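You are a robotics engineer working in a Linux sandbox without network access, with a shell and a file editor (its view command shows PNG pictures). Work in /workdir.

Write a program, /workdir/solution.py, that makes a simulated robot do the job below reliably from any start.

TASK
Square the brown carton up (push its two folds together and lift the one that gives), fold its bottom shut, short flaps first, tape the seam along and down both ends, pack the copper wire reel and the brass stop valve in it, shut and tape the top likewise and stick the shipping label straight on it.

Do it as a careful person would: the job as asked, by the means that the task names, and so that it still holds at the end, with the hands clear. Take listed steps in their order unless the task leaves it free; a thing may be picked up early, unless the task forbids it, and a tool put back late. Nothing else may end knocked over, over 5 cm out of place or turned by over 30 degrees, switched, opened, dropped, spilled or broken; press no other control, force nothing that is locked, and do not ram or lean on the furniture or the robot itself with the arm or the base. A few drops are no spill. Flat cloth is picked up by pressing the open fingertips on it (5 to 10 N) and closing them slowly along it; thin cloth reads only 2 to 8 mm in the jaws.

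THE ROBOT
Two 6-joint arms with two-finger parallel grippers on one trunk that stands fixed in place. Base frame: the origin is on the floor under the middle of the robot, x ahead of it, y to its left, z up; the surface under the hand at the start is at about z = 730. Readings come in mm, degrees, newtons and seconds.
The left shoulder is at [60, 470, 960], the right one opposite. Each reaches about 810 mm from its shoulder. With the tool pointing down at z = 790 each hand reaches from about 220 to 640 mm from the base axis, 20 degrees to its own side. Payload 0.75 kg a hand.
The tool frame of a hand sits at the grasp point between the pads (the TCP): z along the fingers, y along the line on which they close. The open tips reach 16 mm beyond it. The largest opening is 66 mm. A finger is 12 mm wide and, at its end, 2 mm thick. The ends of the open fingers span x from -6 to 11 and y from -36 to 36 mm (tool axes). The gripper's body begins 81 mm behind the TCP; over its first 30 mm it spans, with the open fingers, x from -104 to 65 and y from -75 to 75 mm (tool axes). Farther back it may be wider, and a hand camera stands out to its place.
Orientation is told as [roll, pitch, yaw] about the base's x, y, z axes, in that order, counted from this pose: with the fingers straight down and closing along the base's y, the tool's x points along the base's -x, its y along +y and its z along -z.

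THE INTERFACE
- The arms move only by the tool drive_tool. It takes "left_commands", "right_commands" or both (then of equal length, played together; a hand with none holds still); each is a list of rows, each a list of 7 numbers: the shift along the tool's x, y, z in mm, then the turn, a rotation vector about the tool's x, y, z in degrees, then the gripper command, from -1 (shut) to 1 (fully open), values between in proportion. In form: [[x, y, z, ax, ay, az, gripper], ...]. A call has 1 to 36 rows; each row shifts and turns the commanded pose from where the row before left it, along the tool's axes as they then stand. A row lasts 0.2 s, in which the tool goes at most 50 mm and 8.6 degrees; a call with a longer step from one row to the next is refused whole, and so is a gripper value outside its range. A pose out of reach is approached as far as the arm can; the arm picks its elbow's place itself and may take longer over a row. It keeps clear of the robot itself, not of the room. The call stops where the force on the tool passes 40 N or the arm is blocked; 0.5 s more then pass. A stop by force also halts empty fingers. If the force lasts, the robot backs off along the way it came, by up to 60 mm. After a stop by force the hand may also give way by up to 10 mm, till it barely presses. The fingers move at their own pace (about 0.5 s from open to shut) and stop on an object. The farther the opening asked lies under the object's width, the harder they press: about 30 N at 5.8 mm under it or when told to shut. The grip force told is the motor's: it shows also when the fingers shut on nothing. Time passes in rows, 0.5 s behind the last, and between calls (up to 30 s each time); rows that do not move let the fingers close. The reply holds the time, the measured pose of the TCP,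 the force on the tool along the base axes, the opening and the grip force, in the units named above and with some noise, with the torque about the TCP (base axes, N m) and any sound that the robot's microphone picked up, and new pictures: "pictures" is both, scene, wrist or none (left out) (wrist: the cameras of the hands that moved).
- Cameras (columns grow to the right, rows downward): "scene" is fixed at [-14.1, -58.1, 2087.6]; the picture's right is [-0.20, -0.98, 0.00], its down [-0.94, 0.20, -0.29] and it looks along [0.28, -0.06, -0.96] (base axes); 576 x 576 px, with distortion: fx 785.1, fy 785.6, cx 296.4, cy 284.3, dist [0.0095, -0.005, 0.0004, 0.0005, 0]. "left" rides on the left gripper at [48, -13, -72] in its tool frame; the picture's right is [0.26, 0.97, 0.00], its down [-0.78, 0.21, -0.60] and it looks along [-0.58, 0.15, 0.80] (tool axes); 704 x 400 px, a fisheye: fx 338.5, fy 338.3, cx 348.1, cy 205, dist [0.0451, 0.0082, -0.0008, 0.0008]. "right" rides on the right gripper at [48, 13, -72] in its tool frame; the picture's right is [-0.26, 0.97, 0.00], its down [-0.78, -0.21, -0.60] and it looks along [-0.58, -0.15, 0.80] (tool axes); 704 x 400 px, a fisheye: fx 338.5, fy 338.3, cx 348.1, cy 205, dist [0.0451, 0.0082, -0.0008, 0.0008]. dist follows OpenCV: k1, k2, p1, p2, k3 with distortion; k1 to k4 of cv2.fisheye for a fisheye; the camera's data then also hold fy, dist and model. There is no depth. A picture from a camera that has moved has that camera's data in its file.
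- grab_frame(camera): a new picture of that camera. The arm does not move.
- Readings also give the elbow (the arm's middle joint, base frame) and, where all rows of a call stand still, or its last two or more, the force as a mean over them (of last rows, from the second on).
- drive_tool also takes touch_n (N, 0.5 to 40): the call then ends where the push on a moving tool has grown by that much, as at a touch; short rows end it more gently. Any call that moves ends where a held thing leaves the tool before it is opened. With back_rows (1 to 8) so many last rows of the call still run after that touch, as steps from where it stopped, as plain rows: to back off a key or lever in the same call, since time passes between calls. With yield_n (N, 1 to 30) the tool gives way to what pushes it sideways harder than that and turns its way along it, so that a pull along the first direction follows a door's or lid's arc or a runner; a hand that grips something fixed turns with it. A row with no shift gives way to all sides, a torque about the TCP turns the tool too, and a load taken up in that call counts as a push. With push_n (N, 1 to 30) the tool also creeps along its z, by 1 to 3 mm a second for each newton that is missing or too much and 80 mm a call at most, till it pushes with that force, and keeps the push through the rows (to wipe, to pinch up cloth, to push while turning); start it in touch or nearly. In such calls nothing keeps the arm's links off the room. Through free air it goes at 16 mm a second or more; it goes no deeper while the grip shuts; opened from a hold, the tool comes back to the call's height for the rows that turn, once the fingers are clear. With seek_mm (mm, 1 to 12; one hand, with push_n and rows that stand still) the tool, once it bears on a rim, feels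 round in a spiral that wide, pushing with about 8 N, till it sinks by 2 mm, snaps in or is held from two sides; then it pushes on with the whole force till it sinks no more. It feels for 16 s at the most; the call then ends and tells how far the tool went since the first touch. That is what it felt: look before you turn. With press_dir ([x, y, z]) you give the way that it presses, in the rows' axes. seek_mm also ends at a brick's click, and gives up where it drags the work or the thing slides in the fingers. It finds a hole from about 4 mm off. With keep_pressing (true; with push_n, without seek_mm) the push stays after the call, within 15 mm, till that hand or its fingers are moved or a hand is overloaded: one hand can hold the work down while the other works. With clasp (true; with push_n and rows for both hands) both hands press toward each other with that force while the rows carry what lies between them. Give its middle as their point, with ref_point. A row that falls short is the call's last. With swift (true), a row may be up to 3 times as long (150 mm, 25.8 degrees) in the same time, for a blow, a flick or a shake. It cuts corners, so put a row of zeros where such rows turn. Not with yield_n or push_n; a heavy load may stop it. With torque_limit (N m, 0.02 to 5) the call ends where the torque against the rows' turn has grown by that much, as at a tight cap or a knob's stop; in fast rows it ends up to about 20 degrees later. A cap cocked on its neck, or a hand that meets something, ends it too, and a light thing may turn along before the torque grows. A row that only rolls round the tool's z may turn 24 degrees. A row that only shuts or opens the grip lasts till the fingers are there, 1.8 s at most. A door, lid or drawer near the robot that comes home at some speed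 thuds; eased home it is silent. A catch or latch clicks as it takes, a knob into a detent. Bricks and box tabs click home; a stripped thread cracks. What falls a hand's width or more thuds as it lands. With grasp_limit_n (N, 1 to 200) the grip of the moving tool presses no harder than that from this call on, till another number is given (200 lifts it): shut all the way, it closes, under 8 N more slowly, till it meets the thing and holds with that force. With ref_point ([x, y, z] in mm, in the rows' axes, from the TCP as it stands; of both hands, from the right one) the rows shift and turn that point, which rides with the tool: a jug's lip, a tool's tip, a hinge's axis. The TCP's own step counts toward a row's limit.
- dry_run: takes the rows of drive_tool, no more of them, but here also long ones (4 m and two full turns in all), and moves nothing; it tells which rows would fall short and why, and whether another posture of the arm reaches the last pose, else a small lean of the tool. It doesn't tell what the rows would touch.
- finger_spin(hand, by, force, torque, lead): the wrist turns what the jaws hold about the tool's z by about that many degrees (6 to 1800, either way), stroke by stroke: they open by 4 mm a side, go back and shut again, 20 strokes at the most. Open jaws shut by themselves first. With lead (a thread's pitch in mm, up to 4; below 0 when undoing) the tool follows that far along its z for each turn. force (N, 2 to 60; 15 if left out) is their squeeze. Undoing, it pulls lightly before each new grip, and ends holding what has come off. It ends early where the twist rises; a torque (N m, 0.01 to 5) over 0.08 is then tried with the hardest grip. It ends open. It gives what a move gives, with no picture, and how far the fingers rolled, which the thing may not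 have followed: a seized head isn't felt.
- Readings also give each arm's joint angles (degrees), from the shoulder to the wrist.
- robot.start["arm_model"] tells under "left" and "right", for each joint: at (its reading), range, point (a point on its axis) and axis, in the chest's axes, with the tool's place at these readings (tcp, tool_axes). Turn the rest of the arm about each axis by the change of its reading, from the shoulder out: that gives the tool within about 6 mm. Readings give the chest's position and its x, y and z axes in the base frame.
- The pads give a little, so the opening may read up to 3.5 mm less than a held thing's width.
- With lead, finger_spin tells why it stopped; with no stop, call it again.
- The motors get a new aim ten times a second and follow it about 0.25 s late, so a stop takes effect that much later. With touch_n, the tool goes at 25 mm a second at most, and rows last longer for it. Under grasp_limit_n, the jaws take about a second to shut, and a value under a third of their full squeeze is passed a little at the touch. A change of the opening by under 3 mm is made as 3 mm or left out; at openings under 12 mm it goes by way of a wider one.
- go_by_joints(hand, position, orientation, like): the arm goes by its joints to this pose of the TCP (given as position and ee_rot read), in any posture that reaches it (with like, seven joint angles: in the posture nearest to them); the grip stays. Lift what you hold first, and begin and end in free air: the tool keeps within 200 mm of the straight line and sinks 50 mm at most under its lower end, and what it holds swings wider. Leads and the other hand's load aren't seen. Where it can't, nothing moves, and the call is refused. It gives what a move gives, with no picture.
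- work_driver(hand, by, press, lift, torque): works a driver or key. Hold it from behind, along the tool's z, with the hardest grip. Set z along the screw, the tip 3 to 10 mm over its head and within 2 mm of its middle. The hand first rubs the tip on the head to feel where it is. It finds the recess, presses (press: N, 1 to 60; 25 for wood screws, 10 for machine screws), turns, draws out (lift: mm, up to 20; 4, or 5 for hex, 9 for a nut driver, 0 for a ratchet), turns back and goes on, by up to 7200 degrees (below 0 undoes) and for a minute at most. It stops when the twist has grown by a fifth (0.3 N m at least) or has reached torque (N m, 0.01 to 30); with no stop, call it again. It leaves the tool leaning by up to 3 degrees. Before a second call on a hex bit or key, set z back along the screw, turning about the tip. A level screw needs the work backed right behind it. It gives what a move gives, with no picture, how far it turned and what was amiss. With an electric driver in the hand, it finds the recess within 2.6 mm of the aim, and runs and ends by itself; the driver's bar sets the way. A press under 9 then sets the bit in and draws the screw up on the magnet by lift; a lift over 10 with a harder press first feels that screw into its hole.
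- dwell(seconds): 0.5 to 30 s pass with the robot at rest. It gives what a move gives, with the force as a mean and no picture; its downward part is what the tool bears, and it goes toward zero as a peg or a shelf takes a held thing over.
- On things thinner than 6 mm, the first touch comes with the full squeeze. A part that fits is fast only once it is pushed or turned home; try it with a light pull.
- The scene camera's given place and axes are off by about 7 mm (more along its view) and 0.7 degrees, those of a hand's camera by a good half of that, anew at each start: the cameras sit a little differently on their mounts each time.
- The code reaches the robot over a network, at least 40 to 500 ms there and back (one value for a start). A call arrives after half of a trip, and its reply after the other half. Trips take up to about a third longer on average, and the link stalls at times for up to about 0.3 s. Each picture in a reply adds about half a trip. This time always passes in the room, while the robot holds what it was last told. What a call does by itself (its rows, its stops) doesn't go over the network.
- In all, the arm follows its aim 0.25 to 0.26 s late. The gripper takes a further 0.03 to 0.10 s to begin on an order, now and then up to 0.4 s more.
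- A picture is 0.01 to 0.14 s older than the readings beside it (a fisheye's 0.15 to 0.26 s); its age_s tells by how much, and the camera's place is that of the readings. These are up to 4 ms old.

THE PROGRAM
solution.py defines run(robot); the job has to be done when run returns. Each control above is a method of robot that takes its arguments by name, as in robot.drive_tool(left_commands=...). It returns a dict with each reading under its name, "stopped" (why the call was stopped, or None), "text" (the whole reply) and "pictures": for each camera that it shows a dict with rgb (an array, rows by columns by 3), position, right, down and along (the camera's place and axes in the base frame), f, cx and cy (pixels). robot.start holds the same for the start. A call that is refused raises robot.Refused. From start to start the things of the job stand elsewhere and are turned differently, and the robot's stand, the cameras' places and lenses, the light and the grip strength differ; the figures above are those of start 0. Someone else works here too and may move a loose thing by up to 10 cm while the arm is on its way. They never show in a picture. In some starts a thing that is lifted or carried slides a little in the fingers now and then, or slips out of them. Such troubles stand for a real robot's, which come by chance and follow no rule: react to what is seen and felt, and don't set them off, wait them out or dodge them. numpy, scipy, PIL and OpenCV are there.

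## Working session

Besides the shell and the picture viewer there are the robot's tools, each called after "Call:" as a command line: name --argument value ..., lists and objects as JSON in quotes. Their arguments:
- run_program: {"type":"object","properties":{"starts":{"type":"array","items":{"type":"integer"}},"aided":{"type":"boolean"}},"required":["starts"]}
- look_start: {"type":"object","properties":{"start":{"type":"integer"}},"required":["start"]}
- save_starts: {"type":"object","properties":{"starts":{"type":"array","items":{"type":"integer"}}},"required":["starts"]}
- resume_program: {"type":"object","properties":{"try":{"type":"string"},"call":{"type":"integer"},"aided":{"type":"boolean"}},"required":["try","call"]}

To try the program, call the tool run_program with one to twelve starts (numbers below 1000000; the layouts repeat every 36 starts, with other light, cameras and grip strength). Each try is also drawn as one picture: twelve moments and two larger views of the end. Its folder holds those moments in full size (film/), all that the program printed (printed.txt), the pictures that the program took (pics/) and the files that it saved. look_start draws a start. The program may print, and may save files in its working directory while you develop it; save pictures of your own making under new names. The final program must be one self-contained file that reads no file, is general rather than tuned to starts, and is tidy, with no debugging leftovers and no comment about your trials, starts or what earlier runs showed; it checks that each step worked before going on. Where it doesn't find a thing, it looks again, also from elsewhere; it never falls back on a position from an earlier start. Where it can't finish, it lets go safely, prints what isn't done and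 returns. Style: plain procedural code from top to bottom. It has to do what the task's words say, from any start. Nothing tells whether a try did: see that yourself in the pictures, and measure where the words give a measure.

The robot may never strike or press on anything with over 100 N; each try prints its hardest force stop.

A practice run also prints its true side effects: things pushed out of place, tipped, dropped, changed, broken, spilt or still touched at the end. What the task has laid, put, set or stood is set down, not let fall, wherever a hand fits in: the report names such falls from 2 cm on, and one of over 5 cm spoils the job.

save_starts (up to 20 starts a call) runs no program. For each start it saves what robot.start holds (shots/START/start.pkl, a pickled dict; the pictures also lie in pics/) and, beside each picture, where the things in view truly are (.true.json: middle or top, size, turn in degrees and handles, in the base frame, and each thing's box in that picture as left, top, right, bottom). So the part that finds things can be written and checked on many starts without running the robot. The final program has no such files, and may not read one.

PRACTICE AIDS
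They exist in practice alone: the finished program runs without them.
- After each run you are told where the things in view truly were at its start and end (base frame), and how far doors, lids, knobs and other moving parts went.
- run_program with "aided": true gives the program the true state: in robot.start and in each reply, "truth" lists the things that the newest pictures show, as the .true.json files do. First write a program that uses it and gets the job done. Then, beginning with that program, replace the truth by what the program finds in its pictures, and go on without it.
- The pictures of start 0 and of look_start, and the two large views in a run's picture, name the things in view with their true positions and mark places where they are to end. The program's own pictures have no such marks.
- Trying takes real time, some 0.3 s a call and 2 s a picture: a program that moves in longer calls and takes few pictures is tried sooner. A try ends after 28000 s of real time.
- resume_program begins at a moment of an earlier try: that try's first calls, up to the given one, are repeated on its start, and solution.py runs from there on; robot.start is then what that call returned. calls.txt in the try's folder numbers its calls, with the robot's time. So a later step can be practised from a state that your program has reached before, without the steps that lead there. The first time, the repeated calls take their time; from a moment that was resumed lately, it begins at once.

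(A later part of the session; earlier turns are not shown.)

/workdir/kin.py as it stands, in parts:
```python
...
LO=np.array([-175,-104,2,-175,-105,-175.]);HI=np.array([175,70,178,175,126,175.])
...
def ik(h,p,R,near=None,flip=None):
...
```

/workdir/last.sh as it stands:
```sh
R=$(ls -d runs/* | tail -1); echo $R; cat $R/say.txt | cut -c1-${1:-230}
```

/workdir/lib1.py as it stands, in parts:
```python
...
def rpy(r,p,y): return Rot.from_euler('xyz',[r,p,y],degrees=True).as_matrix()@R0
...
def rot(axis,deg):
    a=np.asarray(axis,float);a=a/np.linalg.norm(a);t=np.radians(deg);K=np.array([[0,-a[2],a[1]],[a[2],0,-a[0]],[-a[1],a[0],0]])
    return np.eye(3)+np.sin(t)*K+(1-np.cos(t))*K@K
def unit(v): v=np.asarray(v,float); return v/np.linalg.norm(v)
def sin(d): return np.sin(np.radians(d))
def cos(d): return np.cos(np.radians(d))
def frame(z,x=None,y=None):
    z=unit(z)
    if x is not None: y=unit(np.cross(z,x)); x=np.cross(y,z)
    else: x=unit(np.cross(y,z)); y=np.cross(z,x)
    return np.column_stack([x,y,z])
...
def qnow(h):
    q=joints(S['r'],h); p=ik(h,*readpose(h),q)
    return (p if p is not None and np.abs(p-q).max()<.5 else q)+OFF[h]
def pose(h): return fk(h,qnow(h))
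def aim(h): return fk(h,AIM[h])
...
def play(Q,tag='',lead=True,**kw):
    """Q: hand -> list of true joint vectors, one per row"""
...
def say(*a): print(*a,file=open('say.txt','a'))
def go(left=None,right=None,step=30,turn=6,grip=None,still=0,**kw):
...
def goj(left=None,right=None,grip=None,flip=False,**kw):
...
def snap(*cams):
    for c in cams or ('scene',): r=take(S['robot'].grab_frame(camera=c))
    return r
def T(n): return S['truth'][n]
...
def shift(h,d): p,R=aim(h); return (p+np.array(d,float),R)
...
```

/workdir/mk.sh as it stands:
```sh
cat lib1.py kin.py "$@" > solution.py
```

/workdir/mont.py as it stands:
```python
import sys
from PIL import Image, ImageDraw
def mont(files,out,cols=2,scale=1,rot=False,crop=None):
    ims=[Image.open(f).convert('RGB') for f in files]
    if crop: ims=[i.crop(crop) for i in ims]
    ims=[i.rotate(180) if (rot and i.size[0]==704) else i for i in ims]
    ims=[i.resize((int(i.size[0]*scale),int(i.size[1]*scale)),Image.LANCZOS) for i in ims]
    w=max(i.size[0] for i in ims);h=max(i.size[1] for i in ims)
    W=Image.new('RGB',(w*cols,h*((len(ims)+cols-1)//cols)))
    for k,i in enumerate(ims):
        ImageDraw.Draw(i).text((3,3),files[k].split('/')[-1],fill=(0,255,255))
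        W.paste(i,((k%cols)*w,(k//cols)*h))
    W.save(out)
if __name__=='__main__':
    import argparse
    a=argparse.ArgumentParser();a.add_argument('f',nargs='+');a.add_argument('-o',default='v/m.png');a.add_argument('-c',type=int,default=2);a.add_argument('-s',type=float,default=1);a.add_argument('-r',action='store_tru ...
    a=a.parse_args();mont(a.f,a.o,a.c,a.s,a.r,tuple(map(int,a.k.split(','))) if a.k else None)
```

View /workdir/v/m.png

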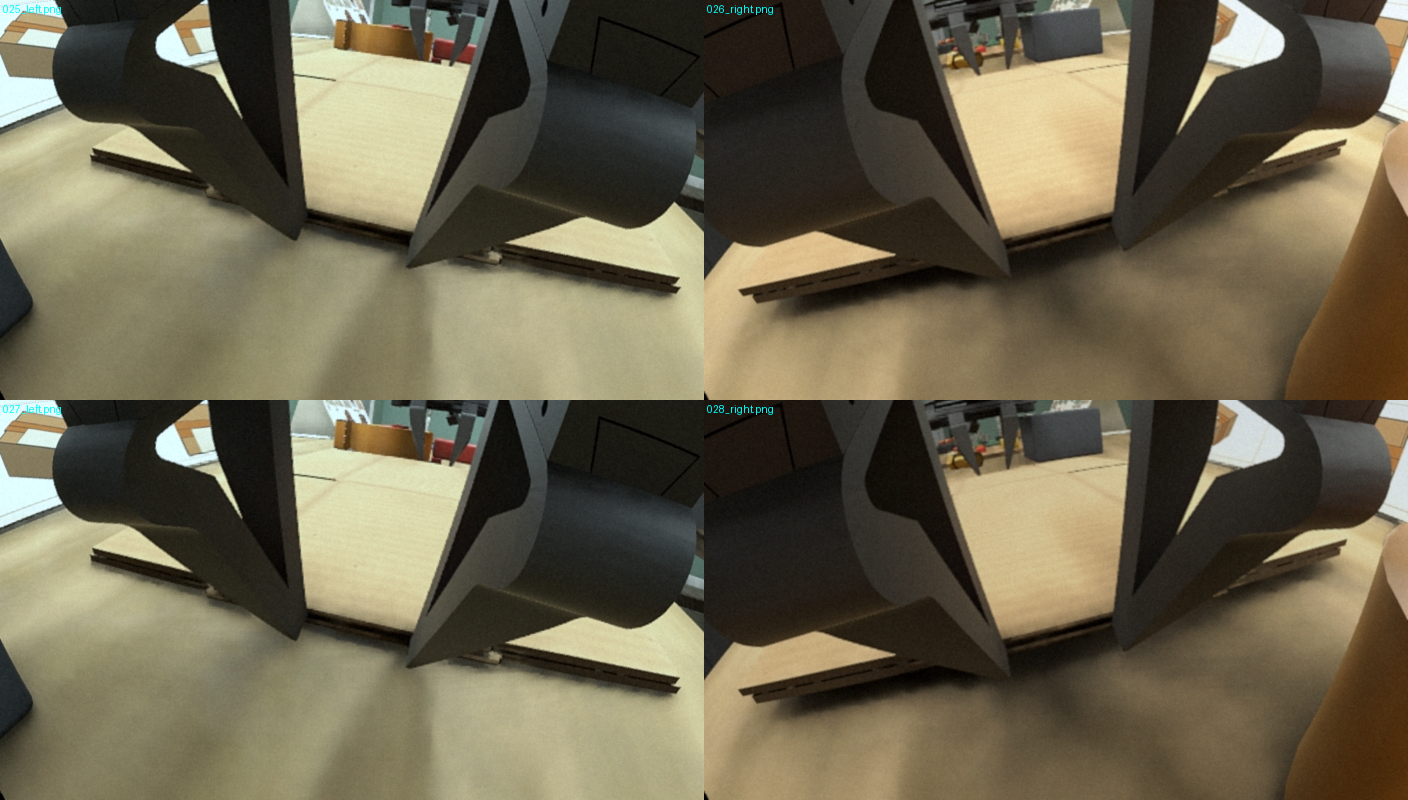

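```bash
cd /workdir
cat > e7.py <<'E'
def settle(hs=HANDS,n=1,skip=None):
    for i in range(n):
        for h in hs:
            p,R=pose(h);a,A=aim(h)
            if skip is not None: a=a-skip*((a-p)@skip)
            q=ik(h,a,A,AIM[h]); LEAD[h]=LEAD[h]+np.clip(q-qnow(h),-2,2)*.8
        play({h:[AIM[h]] for h in hs},lead=False,tag='settle')
def main(robot):
    tl,tr=25,25
    fl=lambda t:frame(-Y*sin(t)-Z*cos(t),x=Y); fr=lambda t:frame(Y*sin(t)-Z*cos(t),x=-Y)
    oR=lambda p,t=25:(p-fr(t)@[-3,0,16],fr(t)); oL=lambda p,t=25:(p-fl(t)@[-3,0,16],fl(t))
    t=T('brown carton'); a=t['yaw']; u=np.array([cos(a),sin(a),0]); v=np.cross(Z,u)
    c=np.array([*t['centre'][:2],TABLE])-10*v; A=c-110*u; C=c+260*u; B=c+110*u
    goj(oL(A-10*u+130*Z),oR(C+10*u+130*Z),grip={'left':0.,'right':0.},pictures='both')
    zA,zC=7.5,9.5
    go(oL(A-8*u+30*Z),oR(C+8*u+30*Z),step=20)
    go(oL(A-6*u+zA*Z),oR(C+6*u+zC*Z),step=6);settle(n=1)
    arc=lambda th:B+150*(cos(th)*u+sin(th)*Z)+4.3*Z
    for d,th in ((10,2),(26,2),(26,6),(26,10),(24,14),(20,20),(14,30),(10,45)):
        r=go(oL(A+d*u+zA*Z),oR(arc(th)-d*u),step=4,tag=f'--{d} {th}',lead=False)
    snap('left','right','scene')
    th=45
    for to in (45,60,75,90,105,120):
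        tl=25 if to<60 else 45
        go(oL(A+4*u+(zA+(tl-25)*.2)*Z,tl),oR(arc(th)-5*u),step=10)
        go(right=[oR(arc(t)-5*u) for t in np.arange(th,to+1,5)],step=10,tag=f'to {to}',pictures='both')
        th=T('left wall')['now']
        for k in range(8):
            th-=6
            go(right=oR(arc(th)-3*u),step=10,tag=f'back {th}')
            if T('left wall')['now']>th+6: break
        go(right=oR(arc(th-3)+5*u),step=10,still=5,tag=f'free')
        th=T('left wall')['now']-3
    snap('left','right','scene')
E
sh mk.sh e7.py
```

```text
(no output)
```

Call:
run_program --starts '[1]' --aided true

```text
start 1: the program ran to its end; ended at 128 s after 76 calls; force stops 0; side effects: carton label feed is still touched; picture: runs/013_start1/film.png
truly, at the start (base frame, mm): brown carton middle [470.0, 20.0, 732.0], turned -90.0 degrees; copper wire reel middle [317.0, 237.0, 749.0], turned 128.0 degrees; brown carton inside top [425.0, 20.0, 808.0], turned -90.0 degrees; brass stop valve middle [433.0, 316.0, 750.0], turned -51.0 degrees; shipping label middle [565.0, 255.0, 805.0], turned -90.0 degrees; brown carton front bottom flap middle [381.0, 20.0, 732.0], turned to 0.0 degrees (shut 90.0, open 0.0); brown carton left bottom flap middle [385.0, 55.0, 738.0], turned to 0.0 degrees (shut 90.0, open 0.0); brown carton back bottom flap middle [381.0, -130.0, 741.0], turned to 0.0 degrees (shut 90.0, open 0.0); brown carton left wall middle [470.0, 55.0, 738.0], turned to 2.0 degrees (shut 90.0, open 0.0); brown carton back wall middle [470.0, -130.0, 741.0], turned to 178.0 degrees (shut 90.0, open 0.0); terminal block middle [407.0, 433.0, 748.0], turned -90.0 degrees; terminal cover middle [531.0, 436.0, 751.0], turned -90.0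 degrees; brown carton left top flap middle [555.0, 55.0, 738.0], turned to 0.0 degrees (shut 90.0, open 0.0); brown carton front top flap middle [559.0, 20.0, 732.0], turned to 0.0 degrees (shut 90.0, open 0.0); shaft cap middle [469.0, 475.0, 746.0], turned -90.0 degrees; label feeder middle [591.0, 255.0, 767.0], turned -90.0 degrees
truly, at the end (base frame, mm): brown carton middle [494.0, 23.0, 732.0], turned -91.0 degrees; copper wire reel middle [317.0, 237.0, 749.0], turned 128.0 degrees; brown carton inside top [450.0, 23.0, 808.0], turned -91.0 degrees; brass stop valve middle [433.0, 316.0, 750.0], turned -51.0 degrees; shipping label middle [565.0, 256.0, 805.0], turned -90.0 degrees; brown carton left wall middle [495.0, 68.0, 771.0], turned to 28.7 degrees (shut 90.0, open 0.0); brown carton left bottom flap middle [410.0, 69.0, 771.0], turned to 0.0 degrees (shut 90.0, open 0.0); brown carton right wall middle [493.0, -154.0, 768.0], turned to 28.7 degrees (shut 90.0, open 0.0); brown carton right bottom flap middle [408.0, -152.0, 769.0], turned to 1.0 degrees (shut 90.0, open 0.0); red tape gun middle [494.0, -358.0, 759.0], turned 5.0 degrees; brown carton front bottom flap middle [406.0, 24.0, 732.0], turned to 0.0 degrees (shut 90.0, open 0.0); brown carton left top flap middle [580.0, 67.0, 771.0], turned to 0.0 degrees (shut 90.0, open 0.0); brown carton back wall middle [493.0, -109.0, 808.0], turned to 151.3 degrees (shut 90.0, open 0.0); brown carton right top flap middle [578.0, -155.0, 768.0], turned to -0.0 degrees (shut 90.0, open 0.0); brown carton back bottom flap middle [404.0, -108.0, 808.0], turned to -0.3 degrees (shut 90.0, open 0.0); brown carton front top flap middle [583.0, 22.0, 732.0], turned to 0.1 degrees (shut 90.0, open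 0.0)
truly, parts that move: brown carton front bottom flap turns from 90 (shut) to 0 (open) degrees: 0 at the start, 0 to 0 on the way, 0 at the end; brown carton left bottom flap turns from 90 (shut) to 0 (open) degrees: 0 at the start, 0 to 0 on the way, 0 at the end; brown carton back bottom flap turns from 90 (shut) to 0 (open) degrees: 0 at the start, -0.3 to 0 on the way, -0.3 at the end; brown carton left wall turns from 90 (shut) to 0 (open) degrees: 2 at the start, 2 to 76.1 on the way, 28.7 at the end; brown carton back wall turns from 90 (shut) to 0 (open) degrees: 178 at the start, 103.9 to 178 on the way, 151.3 at the end; brown carton left top flap turns from 90 (shut) to 0 (open) degrees: 0 at the start, 0 to 0 on the way, 0 at the end; brown carton front top flap turns from 90 (shut) to 0 (open) degrees: 0 at the start, 0 to 0.2 on the way, 0.1 at the end; brown carton right wall turns from 90 (shut) to 0 (open) degrees: 2 at the start, 2 to 76.1 on the way, 28.7 at the end
```

```bash
cd /workdir && sh last.sh | sed 's/|l[^|]*|r/|r/' | cut -c1-150; cp $(ls -d runs/* | tail -1)/film.png v/m.png
```

```text
runs/013_start1
#1 3.9  |r [ 460. -259.  873.] e[-2. -0. -3.] F[ 7.  2. -3.] w33  lw=2 rton[470.  20. 732.]y-90t0 rw=2
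#2 6.0  |r [ 460. -257.  773.] e[-4.  3. -1.] F[ 1. -1.  2.] w33  lw=2 rton[470.  20. 732.]y-90t0 rw=2
#3 7.7  |r [ 460. -255.  753.] e[-4.  5. -2.] F[-5. -1.  3.] w33  lw=2 rton[470.  20. 732.]y-90t0 rw=2
#4 8.5 settle |r [ 460. -255.  753.] e[-2.  3. -2.] F[-2. -2.  1.] w33  lw=2 rton[470.  20. 732.]y-90t0 rw=2
#5 10.2 --10 2 |r [ 460. -239.  753.] e[ 3. -8. -2.] F[-4. -7.  3.] w33  lw=2 rton[471.  22. 732.]y-90t0 rw=2
#6 11.8 --26 2 |r [ 460. -223.  753.] e[ 10. -25.  -3.] F[ -8. -15.   2.] w33  lw=2 rton[475.  21. 732.]y-91t0 rw=2
#7 13.1 --26 6 |r [ 460. -223.  763.] e[  8. -26. -13.] F[ -1. -11.  -4.] w33  lw=2 rton[476.  20. 732.]y-91t0 rw=2
#8 14.4 --26 10 |r [ 460. -221.  774.] e[  8. -28. -16.] F[ -0. -10.  -4.] w33  lw=3 rton[477.  20. 733.]y-91t0 rw=3
#9 15.6 --24 14 |r [ 460. -221.  784.] e[  9. -28. -14.] F[ 2. -9. -5.] w33  lw=6 rton[477.  20. 734.]y-90t1 rw=6
#10 17.1 --20 20 |r [ 460. -220.  799.] e[  8. -27. -15.] F[ -0. -10.  -3.] w33  lw=7 rton[477.  20. 738.]y-90t3 rw=7
#11 19.2 --14 30 |r [ 460. -215.  823.] e[ 10. -28. -14.] F[-1. -9. -3.] w33  lw=8 rton[477.  21. 744.]y-90t6 rw=8
#12 21.9 --10 45 |r [ 460. -196.  854.] e[ 12. -21. -11.] F[-0. -9. -0.] w33  lw=40 rton[478.  19. 733.]y-90t0 rw=40
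#16 23.4  |r [ 460. -201.  854.] e[  6. -11.  -8.] F[ 7.  1. -3.] w33  lw=40 rton[473.  23. 733.]y-90t0 rw=40
#17 24.3 to 45 |r [ 460. -201.  854.] e[  6. -11.  -8.] F[ 6.  1. -3.] w33  lw=40 rton[473.  23. 733.]y-90t0 rw=40
#18 25.7 back 34.4 |r [ 460. -220.  832.] e[ 0. -3. -2.] F[ 0. -1.  2.] w33  lw=32 rton[472.  24. 733.]y-90t1 rw=32
#19 26.8 back 28.4 |r [ 460. -228.  819.] e[-0. -2. -3.] F[-0. -0.  2.] w33  lw=26 rton[472.  24. 733.]y-90t1 rw=26
#20 27.9 back 22.4 |r [ 460. -235.  805.] e[-0. -1. -1.] F[ 1. -0.  2.] w33  lw=21 rton[472.  25. 732.]y-90t0 rw=21
#21 28.9 back 16.4 |r [ 460. -240.  790.] e[-2.  0. -1.] F[ 1. -1.  2.] w33  lw=16 rton[472.  25. 732.]y-90t0 rw=16
#22 30.0 back 10.399999999999999 |r [ 460. -244.  775.] e[-2.  1. -2.] F[2. 1. 2.] w33  lw=13 rton[472.  25. 732.]y-90t0 rw=13
#23 31.0 back 4.399999999999999 |r [ 460. -246.  759.] e[-3.  2. -2.] F[0. 0. 2.] w33  lw=13 rton[471.  25. 732.]y-90t0 rw=13
#24 33.1 free |r [ 460. -254.  751.] e[-2.  4. -1.] F[0. 1. 5.] w33  lw=13 rton[471.  25. 732.]y-90t0 rw=13
#25 34.5  |r [ 460. -242.  774.] e[-3.  0. -6.] F[ 0. -1. -4.] w33  lw=16 rton[474.  21. 732.]y-90t0 rw=16
#26 39.4 to 60 |r [ 460. -169.  878.] e[ 2. -7. -4.] F[-3. -5. -2.] w33  lw=58 rton[475.  17. 738.]y-89t3 rw=58
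#27 40.8 back 52.4 |r [ 460. -188.  866.] e[ 0. -2. -4.] F[ 7.  2. -3.] w33  lw=51 rton[475.  18. 737.]y-89t3 rw=51
#28 41.9 back 46.4 |r [ 460. -200.  856.] e[ 1. -2. -2.] F[ 5. -0. -0.] w33  lw=43 rton[475.  20. 740.]y-89t4 rw=43
#29 43.0 back 40.4 |r [ 460. -211.  845.] e[-1. -1. -2.] F[ 1. -0.  2.] w33  lw=38 rton[475.  21. 739.]y-90t4 rw=38
#30 44.0 back 34.4 |r [ 460. -220.  832.] e[-1.  1. -2.] F[0. 0. 3.] w33  lw=34 rton[474.  21. 737.]y-90t3 rw=34
#31 45.1 back 28.4 |r [ 460. -228.  819.] e[-1.  1. -3.] F[0. 1. 2.] w33  lw=31 rton[474.  21. 732.]y-90t0 rw=31
#32 46.1 back 22.4 |r [ 460. -235.  805.] e[-1.  1. -1.] F[ 1. -0.  2.] w33  lw=25 rton[474.  22. 732.]y-90t0 rw=25
#33 47.2 back 16.4 |r [ 460. -240.  790.] e[-1.  1. -1.] F[ 2. -0.  2.] w33  lw=19 rton[474.  22. 732.]y-90t0 rw=19
#34 48.3 back 10.399999999999999 |r [ 460. -244.  775.] e[-1.  1. -1.] F[ 2. -1.  3.] w33  lw=14 rton[474.  22. 732.]y-90t0 rw=14
#35 50.6 free |r [ 460. -253.  767.] e[-1.  3. -2.] F[1. 1. 2.] w33  lw=13 rton[474.  22. 732.]y-90t0 rw=13
#36 51.6  |r [ 460. -242.  774.] e[-3.  0. -5.] F[-0. -1. -4.] w33  lw=14 rton[474.  22. 732.]y-90t0 rw=14
#37 57.7 to 75 |r [ 460. -133.  892.] e[ 0. -4. -1.] F[-6. -6.  0.] w33  lw=76 rton[477.  13. 738.]y-90t3 rw=76
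#38 59.0 back 70.1 |r [ 460. -148.  889.] e[ 1. -4. -5.] F[ 6.  4. -2.] w33  lw=71 rton[478.  14. 736.]y-90t2 rw=71
#39 60.1 back 64.1 |r [ 460. -162.  882.] e[ 1. -3. -4.] F[ 6.  3. -2.] w33  lw=64 rton[478.  15. 737.]y-90t3 rw=64
#40 61.2 back 58.099999999999994 |r [ 460. -176.  875.] e[ 0. -2. -4.] F[ 8.  4. -3.] w33  lw=58 rton[478.  17. 737.]y-90t3 rw=58
#41 62.2 back 52.099999999999994 |r [ 460. -189.  866.] e[ 1. -1. -3.] F[ 6.  3. -2.] w33  lw=51 rton[478.  19. 737.]y-90t3 rw=51
#42 63.3 back 46.099999999999994 |r [ 460. -200.  856.] e[-0. -0. -3.] F[ 5.  2. -1.] w33  lw=45 rton[478.  21. 737.]y-90t3 rw=45
#43 64.3 back 40.099999999999994 |r [ 460. -211.  844.] e[-0.  0. -2.] F[ 0. -0.  2.] w33  lw=42 rton[478.  21. 732.]y-90t0 rw=42
#44 65.4 back 34.099999999999994 |r [ 460. -221.  832.] e[-1.  0. -2.] F[ 1. -0.  3.] w33  lw=36 rton[478.  22. 732.]y-90t0 rw=36
#45 66.5 back 28.099999999999994 |r [ 460. -229.  818.] e[-1.  1. -1.] F[1. 0. 3.] w33  lw=30 rton[478.  22. 732.]y-90t0 rw=30
#46 68.5 free |r [ 460. -240.  811.] e[-2.  2. -2.] F[1. 0. 2.] w33  lw=26 rton[478.  22. 732.]y-90t0 rw=26
#47 69.4  |r [ 460. -233.  805.] e[-1. -1. -1.] F[-6. -7.  3.] w33  lw=25 rton[478.  22. 732.]y-90t0 rw=25
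#48 75.5 to 90 |r [ 460. -101.  897.] e[ 1. -3. -2.] F[-6. -5.  0.] w33  lw=63 rton[478.  19. 772.]y-91t22 rw=63
#49 78.1 back 56.7 |r [ 460. -179.  873.] e[-1. -2. -5.] F[ 9.  4. -2.] w33  lw=46 rton[480.  20. 751.]y-90t10 rw=46
#50 79.2 back 50.7 |r [ 460. -191.  864.] e[-0. -1. -2.] F[ 5.  2. -1.] w33  lw=46 rton[480.  20. 743.]y-90t6 rw=46
#51 80.2 back 44.7 |r [ 460. -203.  853.] e[-1.  0. -1.] F[3. 1. 0.] w33  lw=45 rton[480.  22. 734.]y-90t1 rw=45
#52 81.3 back 38.7 |r [ 460. -214.  841.] e[-0. -1. -2.] F[1. 0. 3.] w33  lw=40 rton[480.  22. 732.]y-90t0 rw=40
#53 82.3 back 32.7 |r [ 460. -223.  829.] e[-1.  0. -2.] F[ 2. -0.  2.] w33  lw=34 rton[480.  22. 732.]y-90t0 rw=34
#54 83.4 back 26.700000000000003 |r [ 460. -230.  815.] e[-2. -0. -2.] F[ 0. -0.  3.] w33  lw=28 rton[480.  22. 732.]y-90t0 rw=28
#55 84.5 back 20.700000000000003 |r [ 460. -237.  801.] e[-2.  1. -2.] F[-2. -1.  1.] w33  lw=27 rton[480.  22. 732.]y-90t0 rw=27
#56 86.5 free |r [ 460. -247.  793.] e[-2.  2. -3.] F[1. 0. 2.] w33  lw=27 rton[480.  22. 732.]y-90t0 rw=27
#57 87.8  |r [ 460. -232.  808.] e[-4.  1. -4.] F[ 0. -1. -4.] w33  lw=28 rton[480.  23. 732.]y-90t0 rw=28
#58 95.0 to 105 |r [460. -59. 893.] e[ 6. -8.  0.] F[ -7. -10.   4.] w33  lw=47 rton[482.  34. 799.]y-91t38 rw=47
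#59 99.0 back 41.3 |r [ 460. -209.  847.] e[-1. -1. -5.] F[ 6.  2. -2.] w33  lw=42 rton[483.  23. 732.]y-90t0 rw=42
#60 100.3 back 35.3 |r [ 460. -219.  834.] e[-1. -0. -2.] F[ 1. -1.  3.] w33  lw=37 rton[483.  23. 732.]y-90t0 rw=37
#61 101.4 back 29.299999999999997 |r [ 460. -227.  821.] e[-1.  1. -2.] F[2. 0. 3.] w33  lw=31 rton[483.  23. 732.]y-90t0 rw=31
#62 102.4 back 23.299999999999997 |r [ 460. -234.  807.] e[-1.  1. -2.] F[1. 1. 2.] w33  lw=28 rton[483.  23. 732.]y-90t0 rw=28
#63 103.5 back 17.299999999999997 |r [ 460. -240.  792.] e[-2.  2. -2.] F[1. 2. 3.] w33  lw=28 rton[483.  23. 732.]y-90t0 rw=28
#64 105.5 free |r [ 460. -250.  785.] e[-1.  2. -1.] F[ 1. -0.  2.] w33  lw=28 rton[483.  23. 732.]y-90t0 rw=28
#65 107.0  |r [ 460. -231.  810.] e[-4.  2. -4.] F[ 1. -0. -5.] w33  lw=29 rton[483.  23. 732.]y-90t0 rw=29
#67 116.1 to 120 |r [460. -20. 878.] e[ 42. -41.  19.] F[-11. -29.  20.] w34  lw=48 rb=4 rton[504.  40. 800.]y-84t39 rw=48
#68 120.8 back 42.4 |r [ 460. -207.  849.] e[ 0. -1. -5.] F[ 8.  2. -3.] w33  lw=43 rb=1 rton[494.  22. 732.]y-91t0 rw=43
#69 121.8 back 36.4 |r [ 460. -217.  837.] e[ 1. -1. -1.] F[ 1. -0.  2.] w33  lw=38 rb=1 rton[494.  22. 732.]y-90t0 rw=38
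#70 122.9 back 30.4 |r [ 460. -226.  823.] e[ 1.  0. -1.] F[0. 0. 2.] w33  lw=32 rb=1 rton[494.  23. 732.]y-91t0 rw=32
#71 123.9 back 24.4 |r [ 460. -233.  809.] e[ 1.  0. -1.] F[2. 1. 2.] w33  lw=29 rb=1 rton[494.  23. 732.]y-91t0 rw=29
#72 125.0 back 18.4 |r [ 460. -239.  795.] e[-0.  1. -2.] F[ 2. -0.  2.] w33  lw=29 rb=1 rton[494.  23. 732.]y-91t0 rw=29
#73 127.0 free |r [ 460. -249.  787.] e[-1.  1. -2.] F[1. 0. 2.] w33  lw=29 rb=1 rton[494.  23. 732.]y-91t0 rw=29
```

View /workdir/v/m.png

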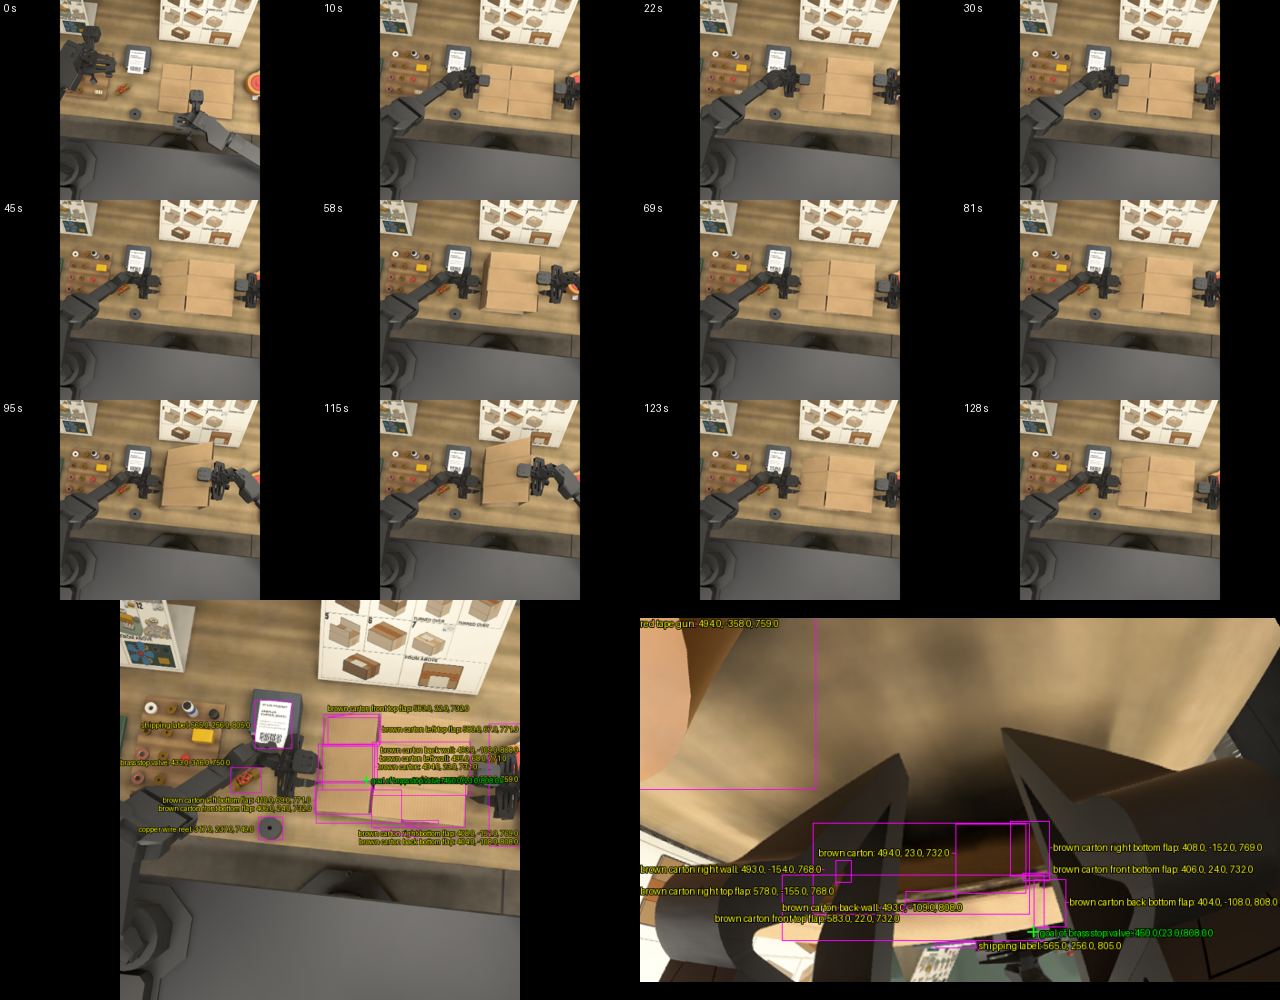

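```bash
cd /workdir
cat > e8.py <<'E'
def main(robot):
    snap('scene')
    g=np.array([494,-358,759.])
    goj(right=(np.array([380,-330,950.]),rpy(0,0,0)),pictures='both')
    views=[]
    for tgt,az,el,d in [((520,-358,760),0,90,190),((590,-358,760),0,90,150),((430,-365,760),0,90,150),((590,-358,760),90,40,170),((500,-358,760),90,40,170),((420,-358,760),90,40,170),((600,-358,760),-60,50,170),((500,-358,760),-60,50,170),((600,-358,760),150,60,160)]:
        look=-(np.array([cos(el)*cos(az),cos(el)*sin(az),sin(el)])); pos=np.array(tgt)-look*d
        best=None
        al=unit([-0.58,-0.15,0.80]); 
        for spin in range(0,360,15):
            a=Rot.align_vectors([look],[al])[0].as_matrix(); R=rot(look,spin)@a; p=pos-R@[48,13,-72]
            q=ik('right',p,R)
            if q is None or (q<LO+5).any() or (q>HI-5).any() or q[4]<15: continue
            low=min((p+R@np.array(c))[2] for c in [(0,35,16),(0,-35,16),(-113,0,-93),(0,76,-73),(0,-76,-73),(65,13,-72),(0,0,-225)])
            if low<805 or (p+R@[0,0,16])[0]>640: continue
            cost=np.abs(q-AIM['right']).sum()
            if best is None or cost<best[0]: best=(cost,q)
        if best is None: say('none',tgt,az); continue
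        go(right=shift('right',(0,0,40)));
        goj(right=best[1]); go(right=aim('right'),still=2,pictures='wrist')
E
sh mk.sh e8.py
```

```text
(no output)
```

Call:
run_program --starts '[1]' --aided true

```text
start 1: the program ran to its end; ended at 9 s after 5 calls; force stops 0; side effects: none; picture: runs/014_start1/film.png
truly, at the start (base frame, mm): brown carton middle [470.0, 20.0, 732.0], turned -90.0 degrees; copper wire reel middle [317.0, 237.0, 749.0], turned 128.0 degrees; brown carton inside top [425.0, 20.0, 808.0], turned -90.0 degrees; brass stop valve middle [433.0, 316.0, 750.0], turned -51.0 degrees; shipping label middle [565.0, 255.0, 805.0], turned -90.0 degrees; brown carton front bottom flap middle [381.0, 20.0, 732.0], turned to 0.0 degrees (shut 90.0, open 0.0); brown carton left bottom flap middle [385.0, 55.0, 738.0], turned to 0.0 degrees (shut 90.0, open 0.0); brown carton back bottom flap middle [381.0, -130.0, 741.0], turned to 0.0 degrees (shut 90.0, open 0.0); brown carton left wall middle [470.0, 55.0, 738.0], turned to 2.0 degrees (shut 90.0, open 0.0); brown carton back wall middle [470.0, -130.0, 741.0], turned to 178.0 degrees (shut 90.0, open 0.0); terminal block middle [407.0, 433.0, 748.0], turned -90.0 degrees; terminal cover middle [531.0, 436.0, 751.0], turned -90.0 degrees; brown carton left top flap middle [555.0, 55.0, 738.0], turned to 0.0 degrees (shut 90.0, open 0.0); brown carton front top flap middle [559.0, 20.0, 732.0], turned to 0.0 degrees (shut 90.0, open 0.0); shaft cap middle [469.0, 475.0, 746.0], turned -90.0 degrees; label feeder middle [591.0, 255.0, 767.0], turned -90.0 degrees
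truly, at the end (base frame, mm): brown carton middle [470.0, 20.0, 732.0], turned -90.0 degrees; copper wire reel middle [317.0, 237.0, 749.0], turned 128.0 degrees; brown carton inside top [425.0, 20.0, 808.0], turned -90.0 degrees; brass stop valve middle [433.0, 316.0, 750.0], turned -51.0 degrees; shipping label middle [565.0, 255.0, 805.0], turned -90.0 degrees; red tape gun middle [494.0, -358.0, 759.0], turned 5.0 degrees; brown carton right top flap middle [555.0, -165.0, 734.0], turned to -0.0 degrees (shut 90.0, open 0.0); brown carton right wall middle [470.0, -165.0, 734.0], turned to 2.0 degrees (shut 90.0, open 0.0); brake drum middle [580.0, -575.0, 756.0], turned -90.0 degrees; brown carton back top flap middle [559.0, -130.0, 741.0], turned to 0.0 degrees (shut 90.0, open 0.0); brown carton back wall middle [470.0, -130.0, 741.0], turned to 178.0 degrees (shut 90.0, open 0.0); brown carton right bottom flap middle [385.0, -165.0, 734.0], turned to -0.0 degrees (shut 90.0, open 0.0); backing plate middle [395.0, -581.0, 749.0], turned -90.0 degrees; brown carton back bottom flap middle [381.0, -130.0, 741.0], turned to 0.0 degrees (shut 90.0, open 0.0); terminal block middle [407.0, 433.0, 748.0], turned -90.0 degrees; terminal cover middle [531.0, 436.0, 751.0], turned -90.0 degrees
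truly, parts that move: brown carton front bottom flap turns from 90 (shut) to 0 (open) degrees: 0 at the start, 0 to 0 on the way, 0 at the end; brown carton left bottom flap turns from 90 (shut) to 0 (open) degrees: 0 at the start, 0 to 0 on the way, 0 at the end; brown carton back bottom flap turns from 90 (shut) to 0 (open) degrees: 0 at the start, 0 to 0 on the way, 0 at the end; brown carton left wall turns from 90 (shut) to 0 (open) degrees: 2 at the start, 2 to 2 on the way, 2 at the end; brown carton back wall turns from 90 (shut) to 0 (open) degrees: 178 at the start, 178 to 178 on the way, 178 at the end; brown carton left top flap turns from 90 (shut) to 0 (open) degrees: 0 at the start, 0 to 0 on the way, 0 at the end; brown carton front top flap turns from 90 (shut) to 0 (open) degrees: 0 at the start, 0 to 0 on the way, 0 at the end; brown carton right bottom flap turns from 90 (shut) to 0 (open) degrees: -0 at the start, -0 to -0 on the way, -0 at the end
```

```bash
cd /workdir && sh last.sh | grep -i -E "none|error|stop"; ls $(ls -d runs/* | tail -1)/pics/*right.png; python3 mont.py $(ls $(ls -d runs/* | tail -1)/pics/*right.png | tail -n +3) -r
```

```text
none (590, -358, 760) 0
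none (430, -365, 760) 0
none (590, -358, 760) 90
none (500, -358, 760) 90
none (420, -358, 760) 90
none (600, -358, 760) -60
none (500, -358, 760) -60
none (600, -358, 760) 150
runs/014_start1/pics/000_right.png
runs/014_start1/pics/002_right.png
runs/014_start1/pics/005_right.png
```

View /workdir/v/m.png

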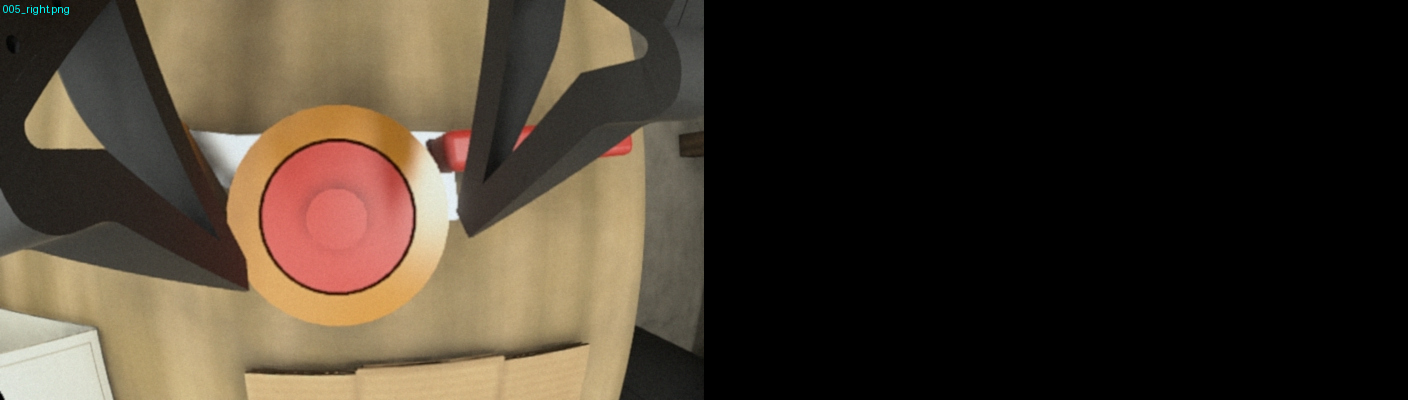

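```bash
cd /workdir && cat > e8.py <<'E'
def main(robot):
    goj(right=(np.array([380,-330,950.]),rpy(0,0,0)),left=(np.array([330,250,1050.]),rpy(0,0,0)),pictures='both')
    for tgt,az,el,d in [((590,-358,760),170,75,190),((430,-365,760),0,90,190),((590,-358,760),100,40,230),((500,-358,760),90,35,230),((420,-358,760),80,40,230),((600,-358,760),-110,50,220),((500,-358,760),-100,45,220),((600,-358,760),130,50,220)]:
        look=-(np.array([cos(el)*cos(az),cos(el)*sin(az),sin(el)])); pos=np.array(tgt)-look*d
        best=None
        al=unit([-0.58,-0.15,0.80]); 
        for spin in range(0,360,10):
            a=Rot.align_vectors([look],[al])[0].as_matrix(); R=rot(look,spin)@a; p=pos-R@[48,13,-72]
            q=ik('right',p,R)
            if q is None or (q<LO+5).any() or (q>HI-5).any() or q[4]<10: continue
            low=min((p+R@np.array(c))[2] for c in [(0,35,16),(0,-35,16),(-113,0,-93),(0,76,-73),(0,-76,-73),(65,13,-72),(0,0,-225)])
            if low<(770 if p[1]>-250 else 800) or (p+R@[0,0,16])[0]>640: continue
            cost=np.abs(q-AIM['right']).sum()
            if best is None or cost<best[0]: best=(cost,q)
        if best is None: say('none',tgt,az); continue
        goj(right=AIM['right']-[0,12,0,0,0,0]);goj(right=best[1]-[0,12,0,0,0,0])
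        goj(right=best[1]); go(right=aim('right'),still=2,pictures='wrist')
E
sh mk.sh e8.py
```

```text
(no output)
```

Call:
run_program --starts '[1]'

```text
start 1: the program ran to its end; ended at 54 s after 33 calls; force stops 0; side effects: none; picture: runs/015_start1/film.png
truly, at the start (base frame, mm): brown carton middle [470.0, 20.0, 732.0], turned -90.0 degrees; copper wire reel middle [317.0, 237.0, 749.0], turned 128.0 degrees; brown carton inside top [425.0, 20.0, 808.0], turned -90.0 degrees; brass stop valve middle [433.0, 316.0, 750.0], turned -51.0 degrees; shipping label middle [565.0, 255.0, 805.0], turned -90.0 degrees; brown carton front bottom flap middle [381.0, 20.0, 732.0], turned to 0.0 degrees (shut 90.0, open 0.0); brown carton left bottom flap middle [385.0, 55.0, 738.0], turned to 0.0 degrees (shut 90.0, open 0.0); brown carton back bottom flap middle [381.0, -130.0, 741.0], turned to 0.0 degrees (shut 90.0, open 0.0); brown carton left wall middle [470.0, 55.0, 738.0], turned to 2.0 degrees (shut 90.0, open 0.0); brown carton back wall middle [470.0, -130.0, 741.0], turned to 178.0 degrees (shut 90.0, open 0.0); terminal block middle [407.0, 433.0, 748.0], turned -90.0 degrees; terminal cover middle [531.0, 436.0, 751.0], turned -90.0 degrees; brown carton left top flap middle [555.0, 55.0, 738.0], turned to 0.0 degrees (shut 90.0, open 0.0); brown carton front top flap middle [559.0, 20.0, 732.0], turned to 0.0 degrees (shut 90.0, open 0.0); shaft cap middle [469.0, 475.0, 746.0], turned -90.0 degrees; label feeder middle [591.0, 255.0, 767.0], turned -90.0 degrees
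truly, at the end (base frame, mm): brown carton middle [470.0, 20.0, 732.0], turned -90.0 degrees; copper wire reel middle [317.0, 237.0, 749.0], turned 128.0 degrees; brown carton inside top [425.0, 20.0, 808.0], turned -90.0 degrees; brass stop valve middle [433.0, 316.0, 750.0], turned -51.0 degrees; shipping label middle [565.0, 255.0, 805.0], turned -90.0 degrees; red tape gun middle [494.0, -358.0, 759.0], turned 5.0 degrees; brown carton right wall middle [470.0, -165.0, 734.0], turned to 2.0 degrees (shut 90.0, open 0.0); brown carton back top flap middle [559.0, -130.0, 741.0], turned to 0.0 degrees (shut 90.0, open 0.0); brown carton back wall middle [470.0, -130.0, 741.0], turned to 178.0 degrees (shut 90.0, open 0.0); brown carton back bottom flap middle [381.0, -130.0, 741.0], turned to 0.0 degrees (shut 90.0, open 0.0); brown carton front top flap middle [559.0, 20.0, 732.0], turned to 0.0 degrees (shut 90.0, open 0.0); backing plate middle [395.0, -581.0, 749.0], turned -90.0 degrees; terminal block middle [407.0, 433.0, 748.0], turned -90.0 degrees; carton leaflet middle [819.0, -45.0, 863.0], turned -90.0 degrees; brown carton left top flap middle [555.0, 55.0, 738.0], turned to 0.0 degrees (shut 90.0, open 0.0); brown carton left wall middle [470.0, 55.0, 738.0], turned to 2.0 degrees (shut 90.0, open 0.0)
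truly, parts that move: brown carton front bottom flap turns from 90 (shut) to 0 (open) degrees: 0 at the start, 0 to 0 on the way, 0 at the end; brown carton left bottom flap turns from 90 (shut) to 0 (open) degrees: 0 at the start, 0 to 0 on the way, 0 at the end; brown carton back bottom flap turns from 90 (shut) to 0 (open) degrees: 0 at the start, 0 to 0 on the way, 0 at the end; brown carton left wall turns from 90 (shut) to 0 (open) degrees: 2 at the start, 2 to 2 on the way, 2 at the end; brown carton back wall turns from 90 (shut) to 0 (open) degrees: 178 at the start, 178 to 178 on the way, 178 at the end; brown carton left top flap turns from 90 (shut) to 0 (open) degrees: 0 at the start, 0 to 0 on the way, 0 at the end; brown carton front top flap turns from 90 (shut) to 0 (open) degrees: 0 at the start, 0 to 0 on the way, 0 at the end; brown carton right bottom flap turns from 90 (shut) to 0 (open) degrees: -0 at the start, -0 to -0 on the way, -0 at the end
```

```bash
cd /workdir && sh last.sh | grep -i -E "none|error|stop"; python3 mont.py $(ls $(ls -d runs/* | tail -1)/pics/*right.png | tail -n +3) -r
```

```text
(no output)
```

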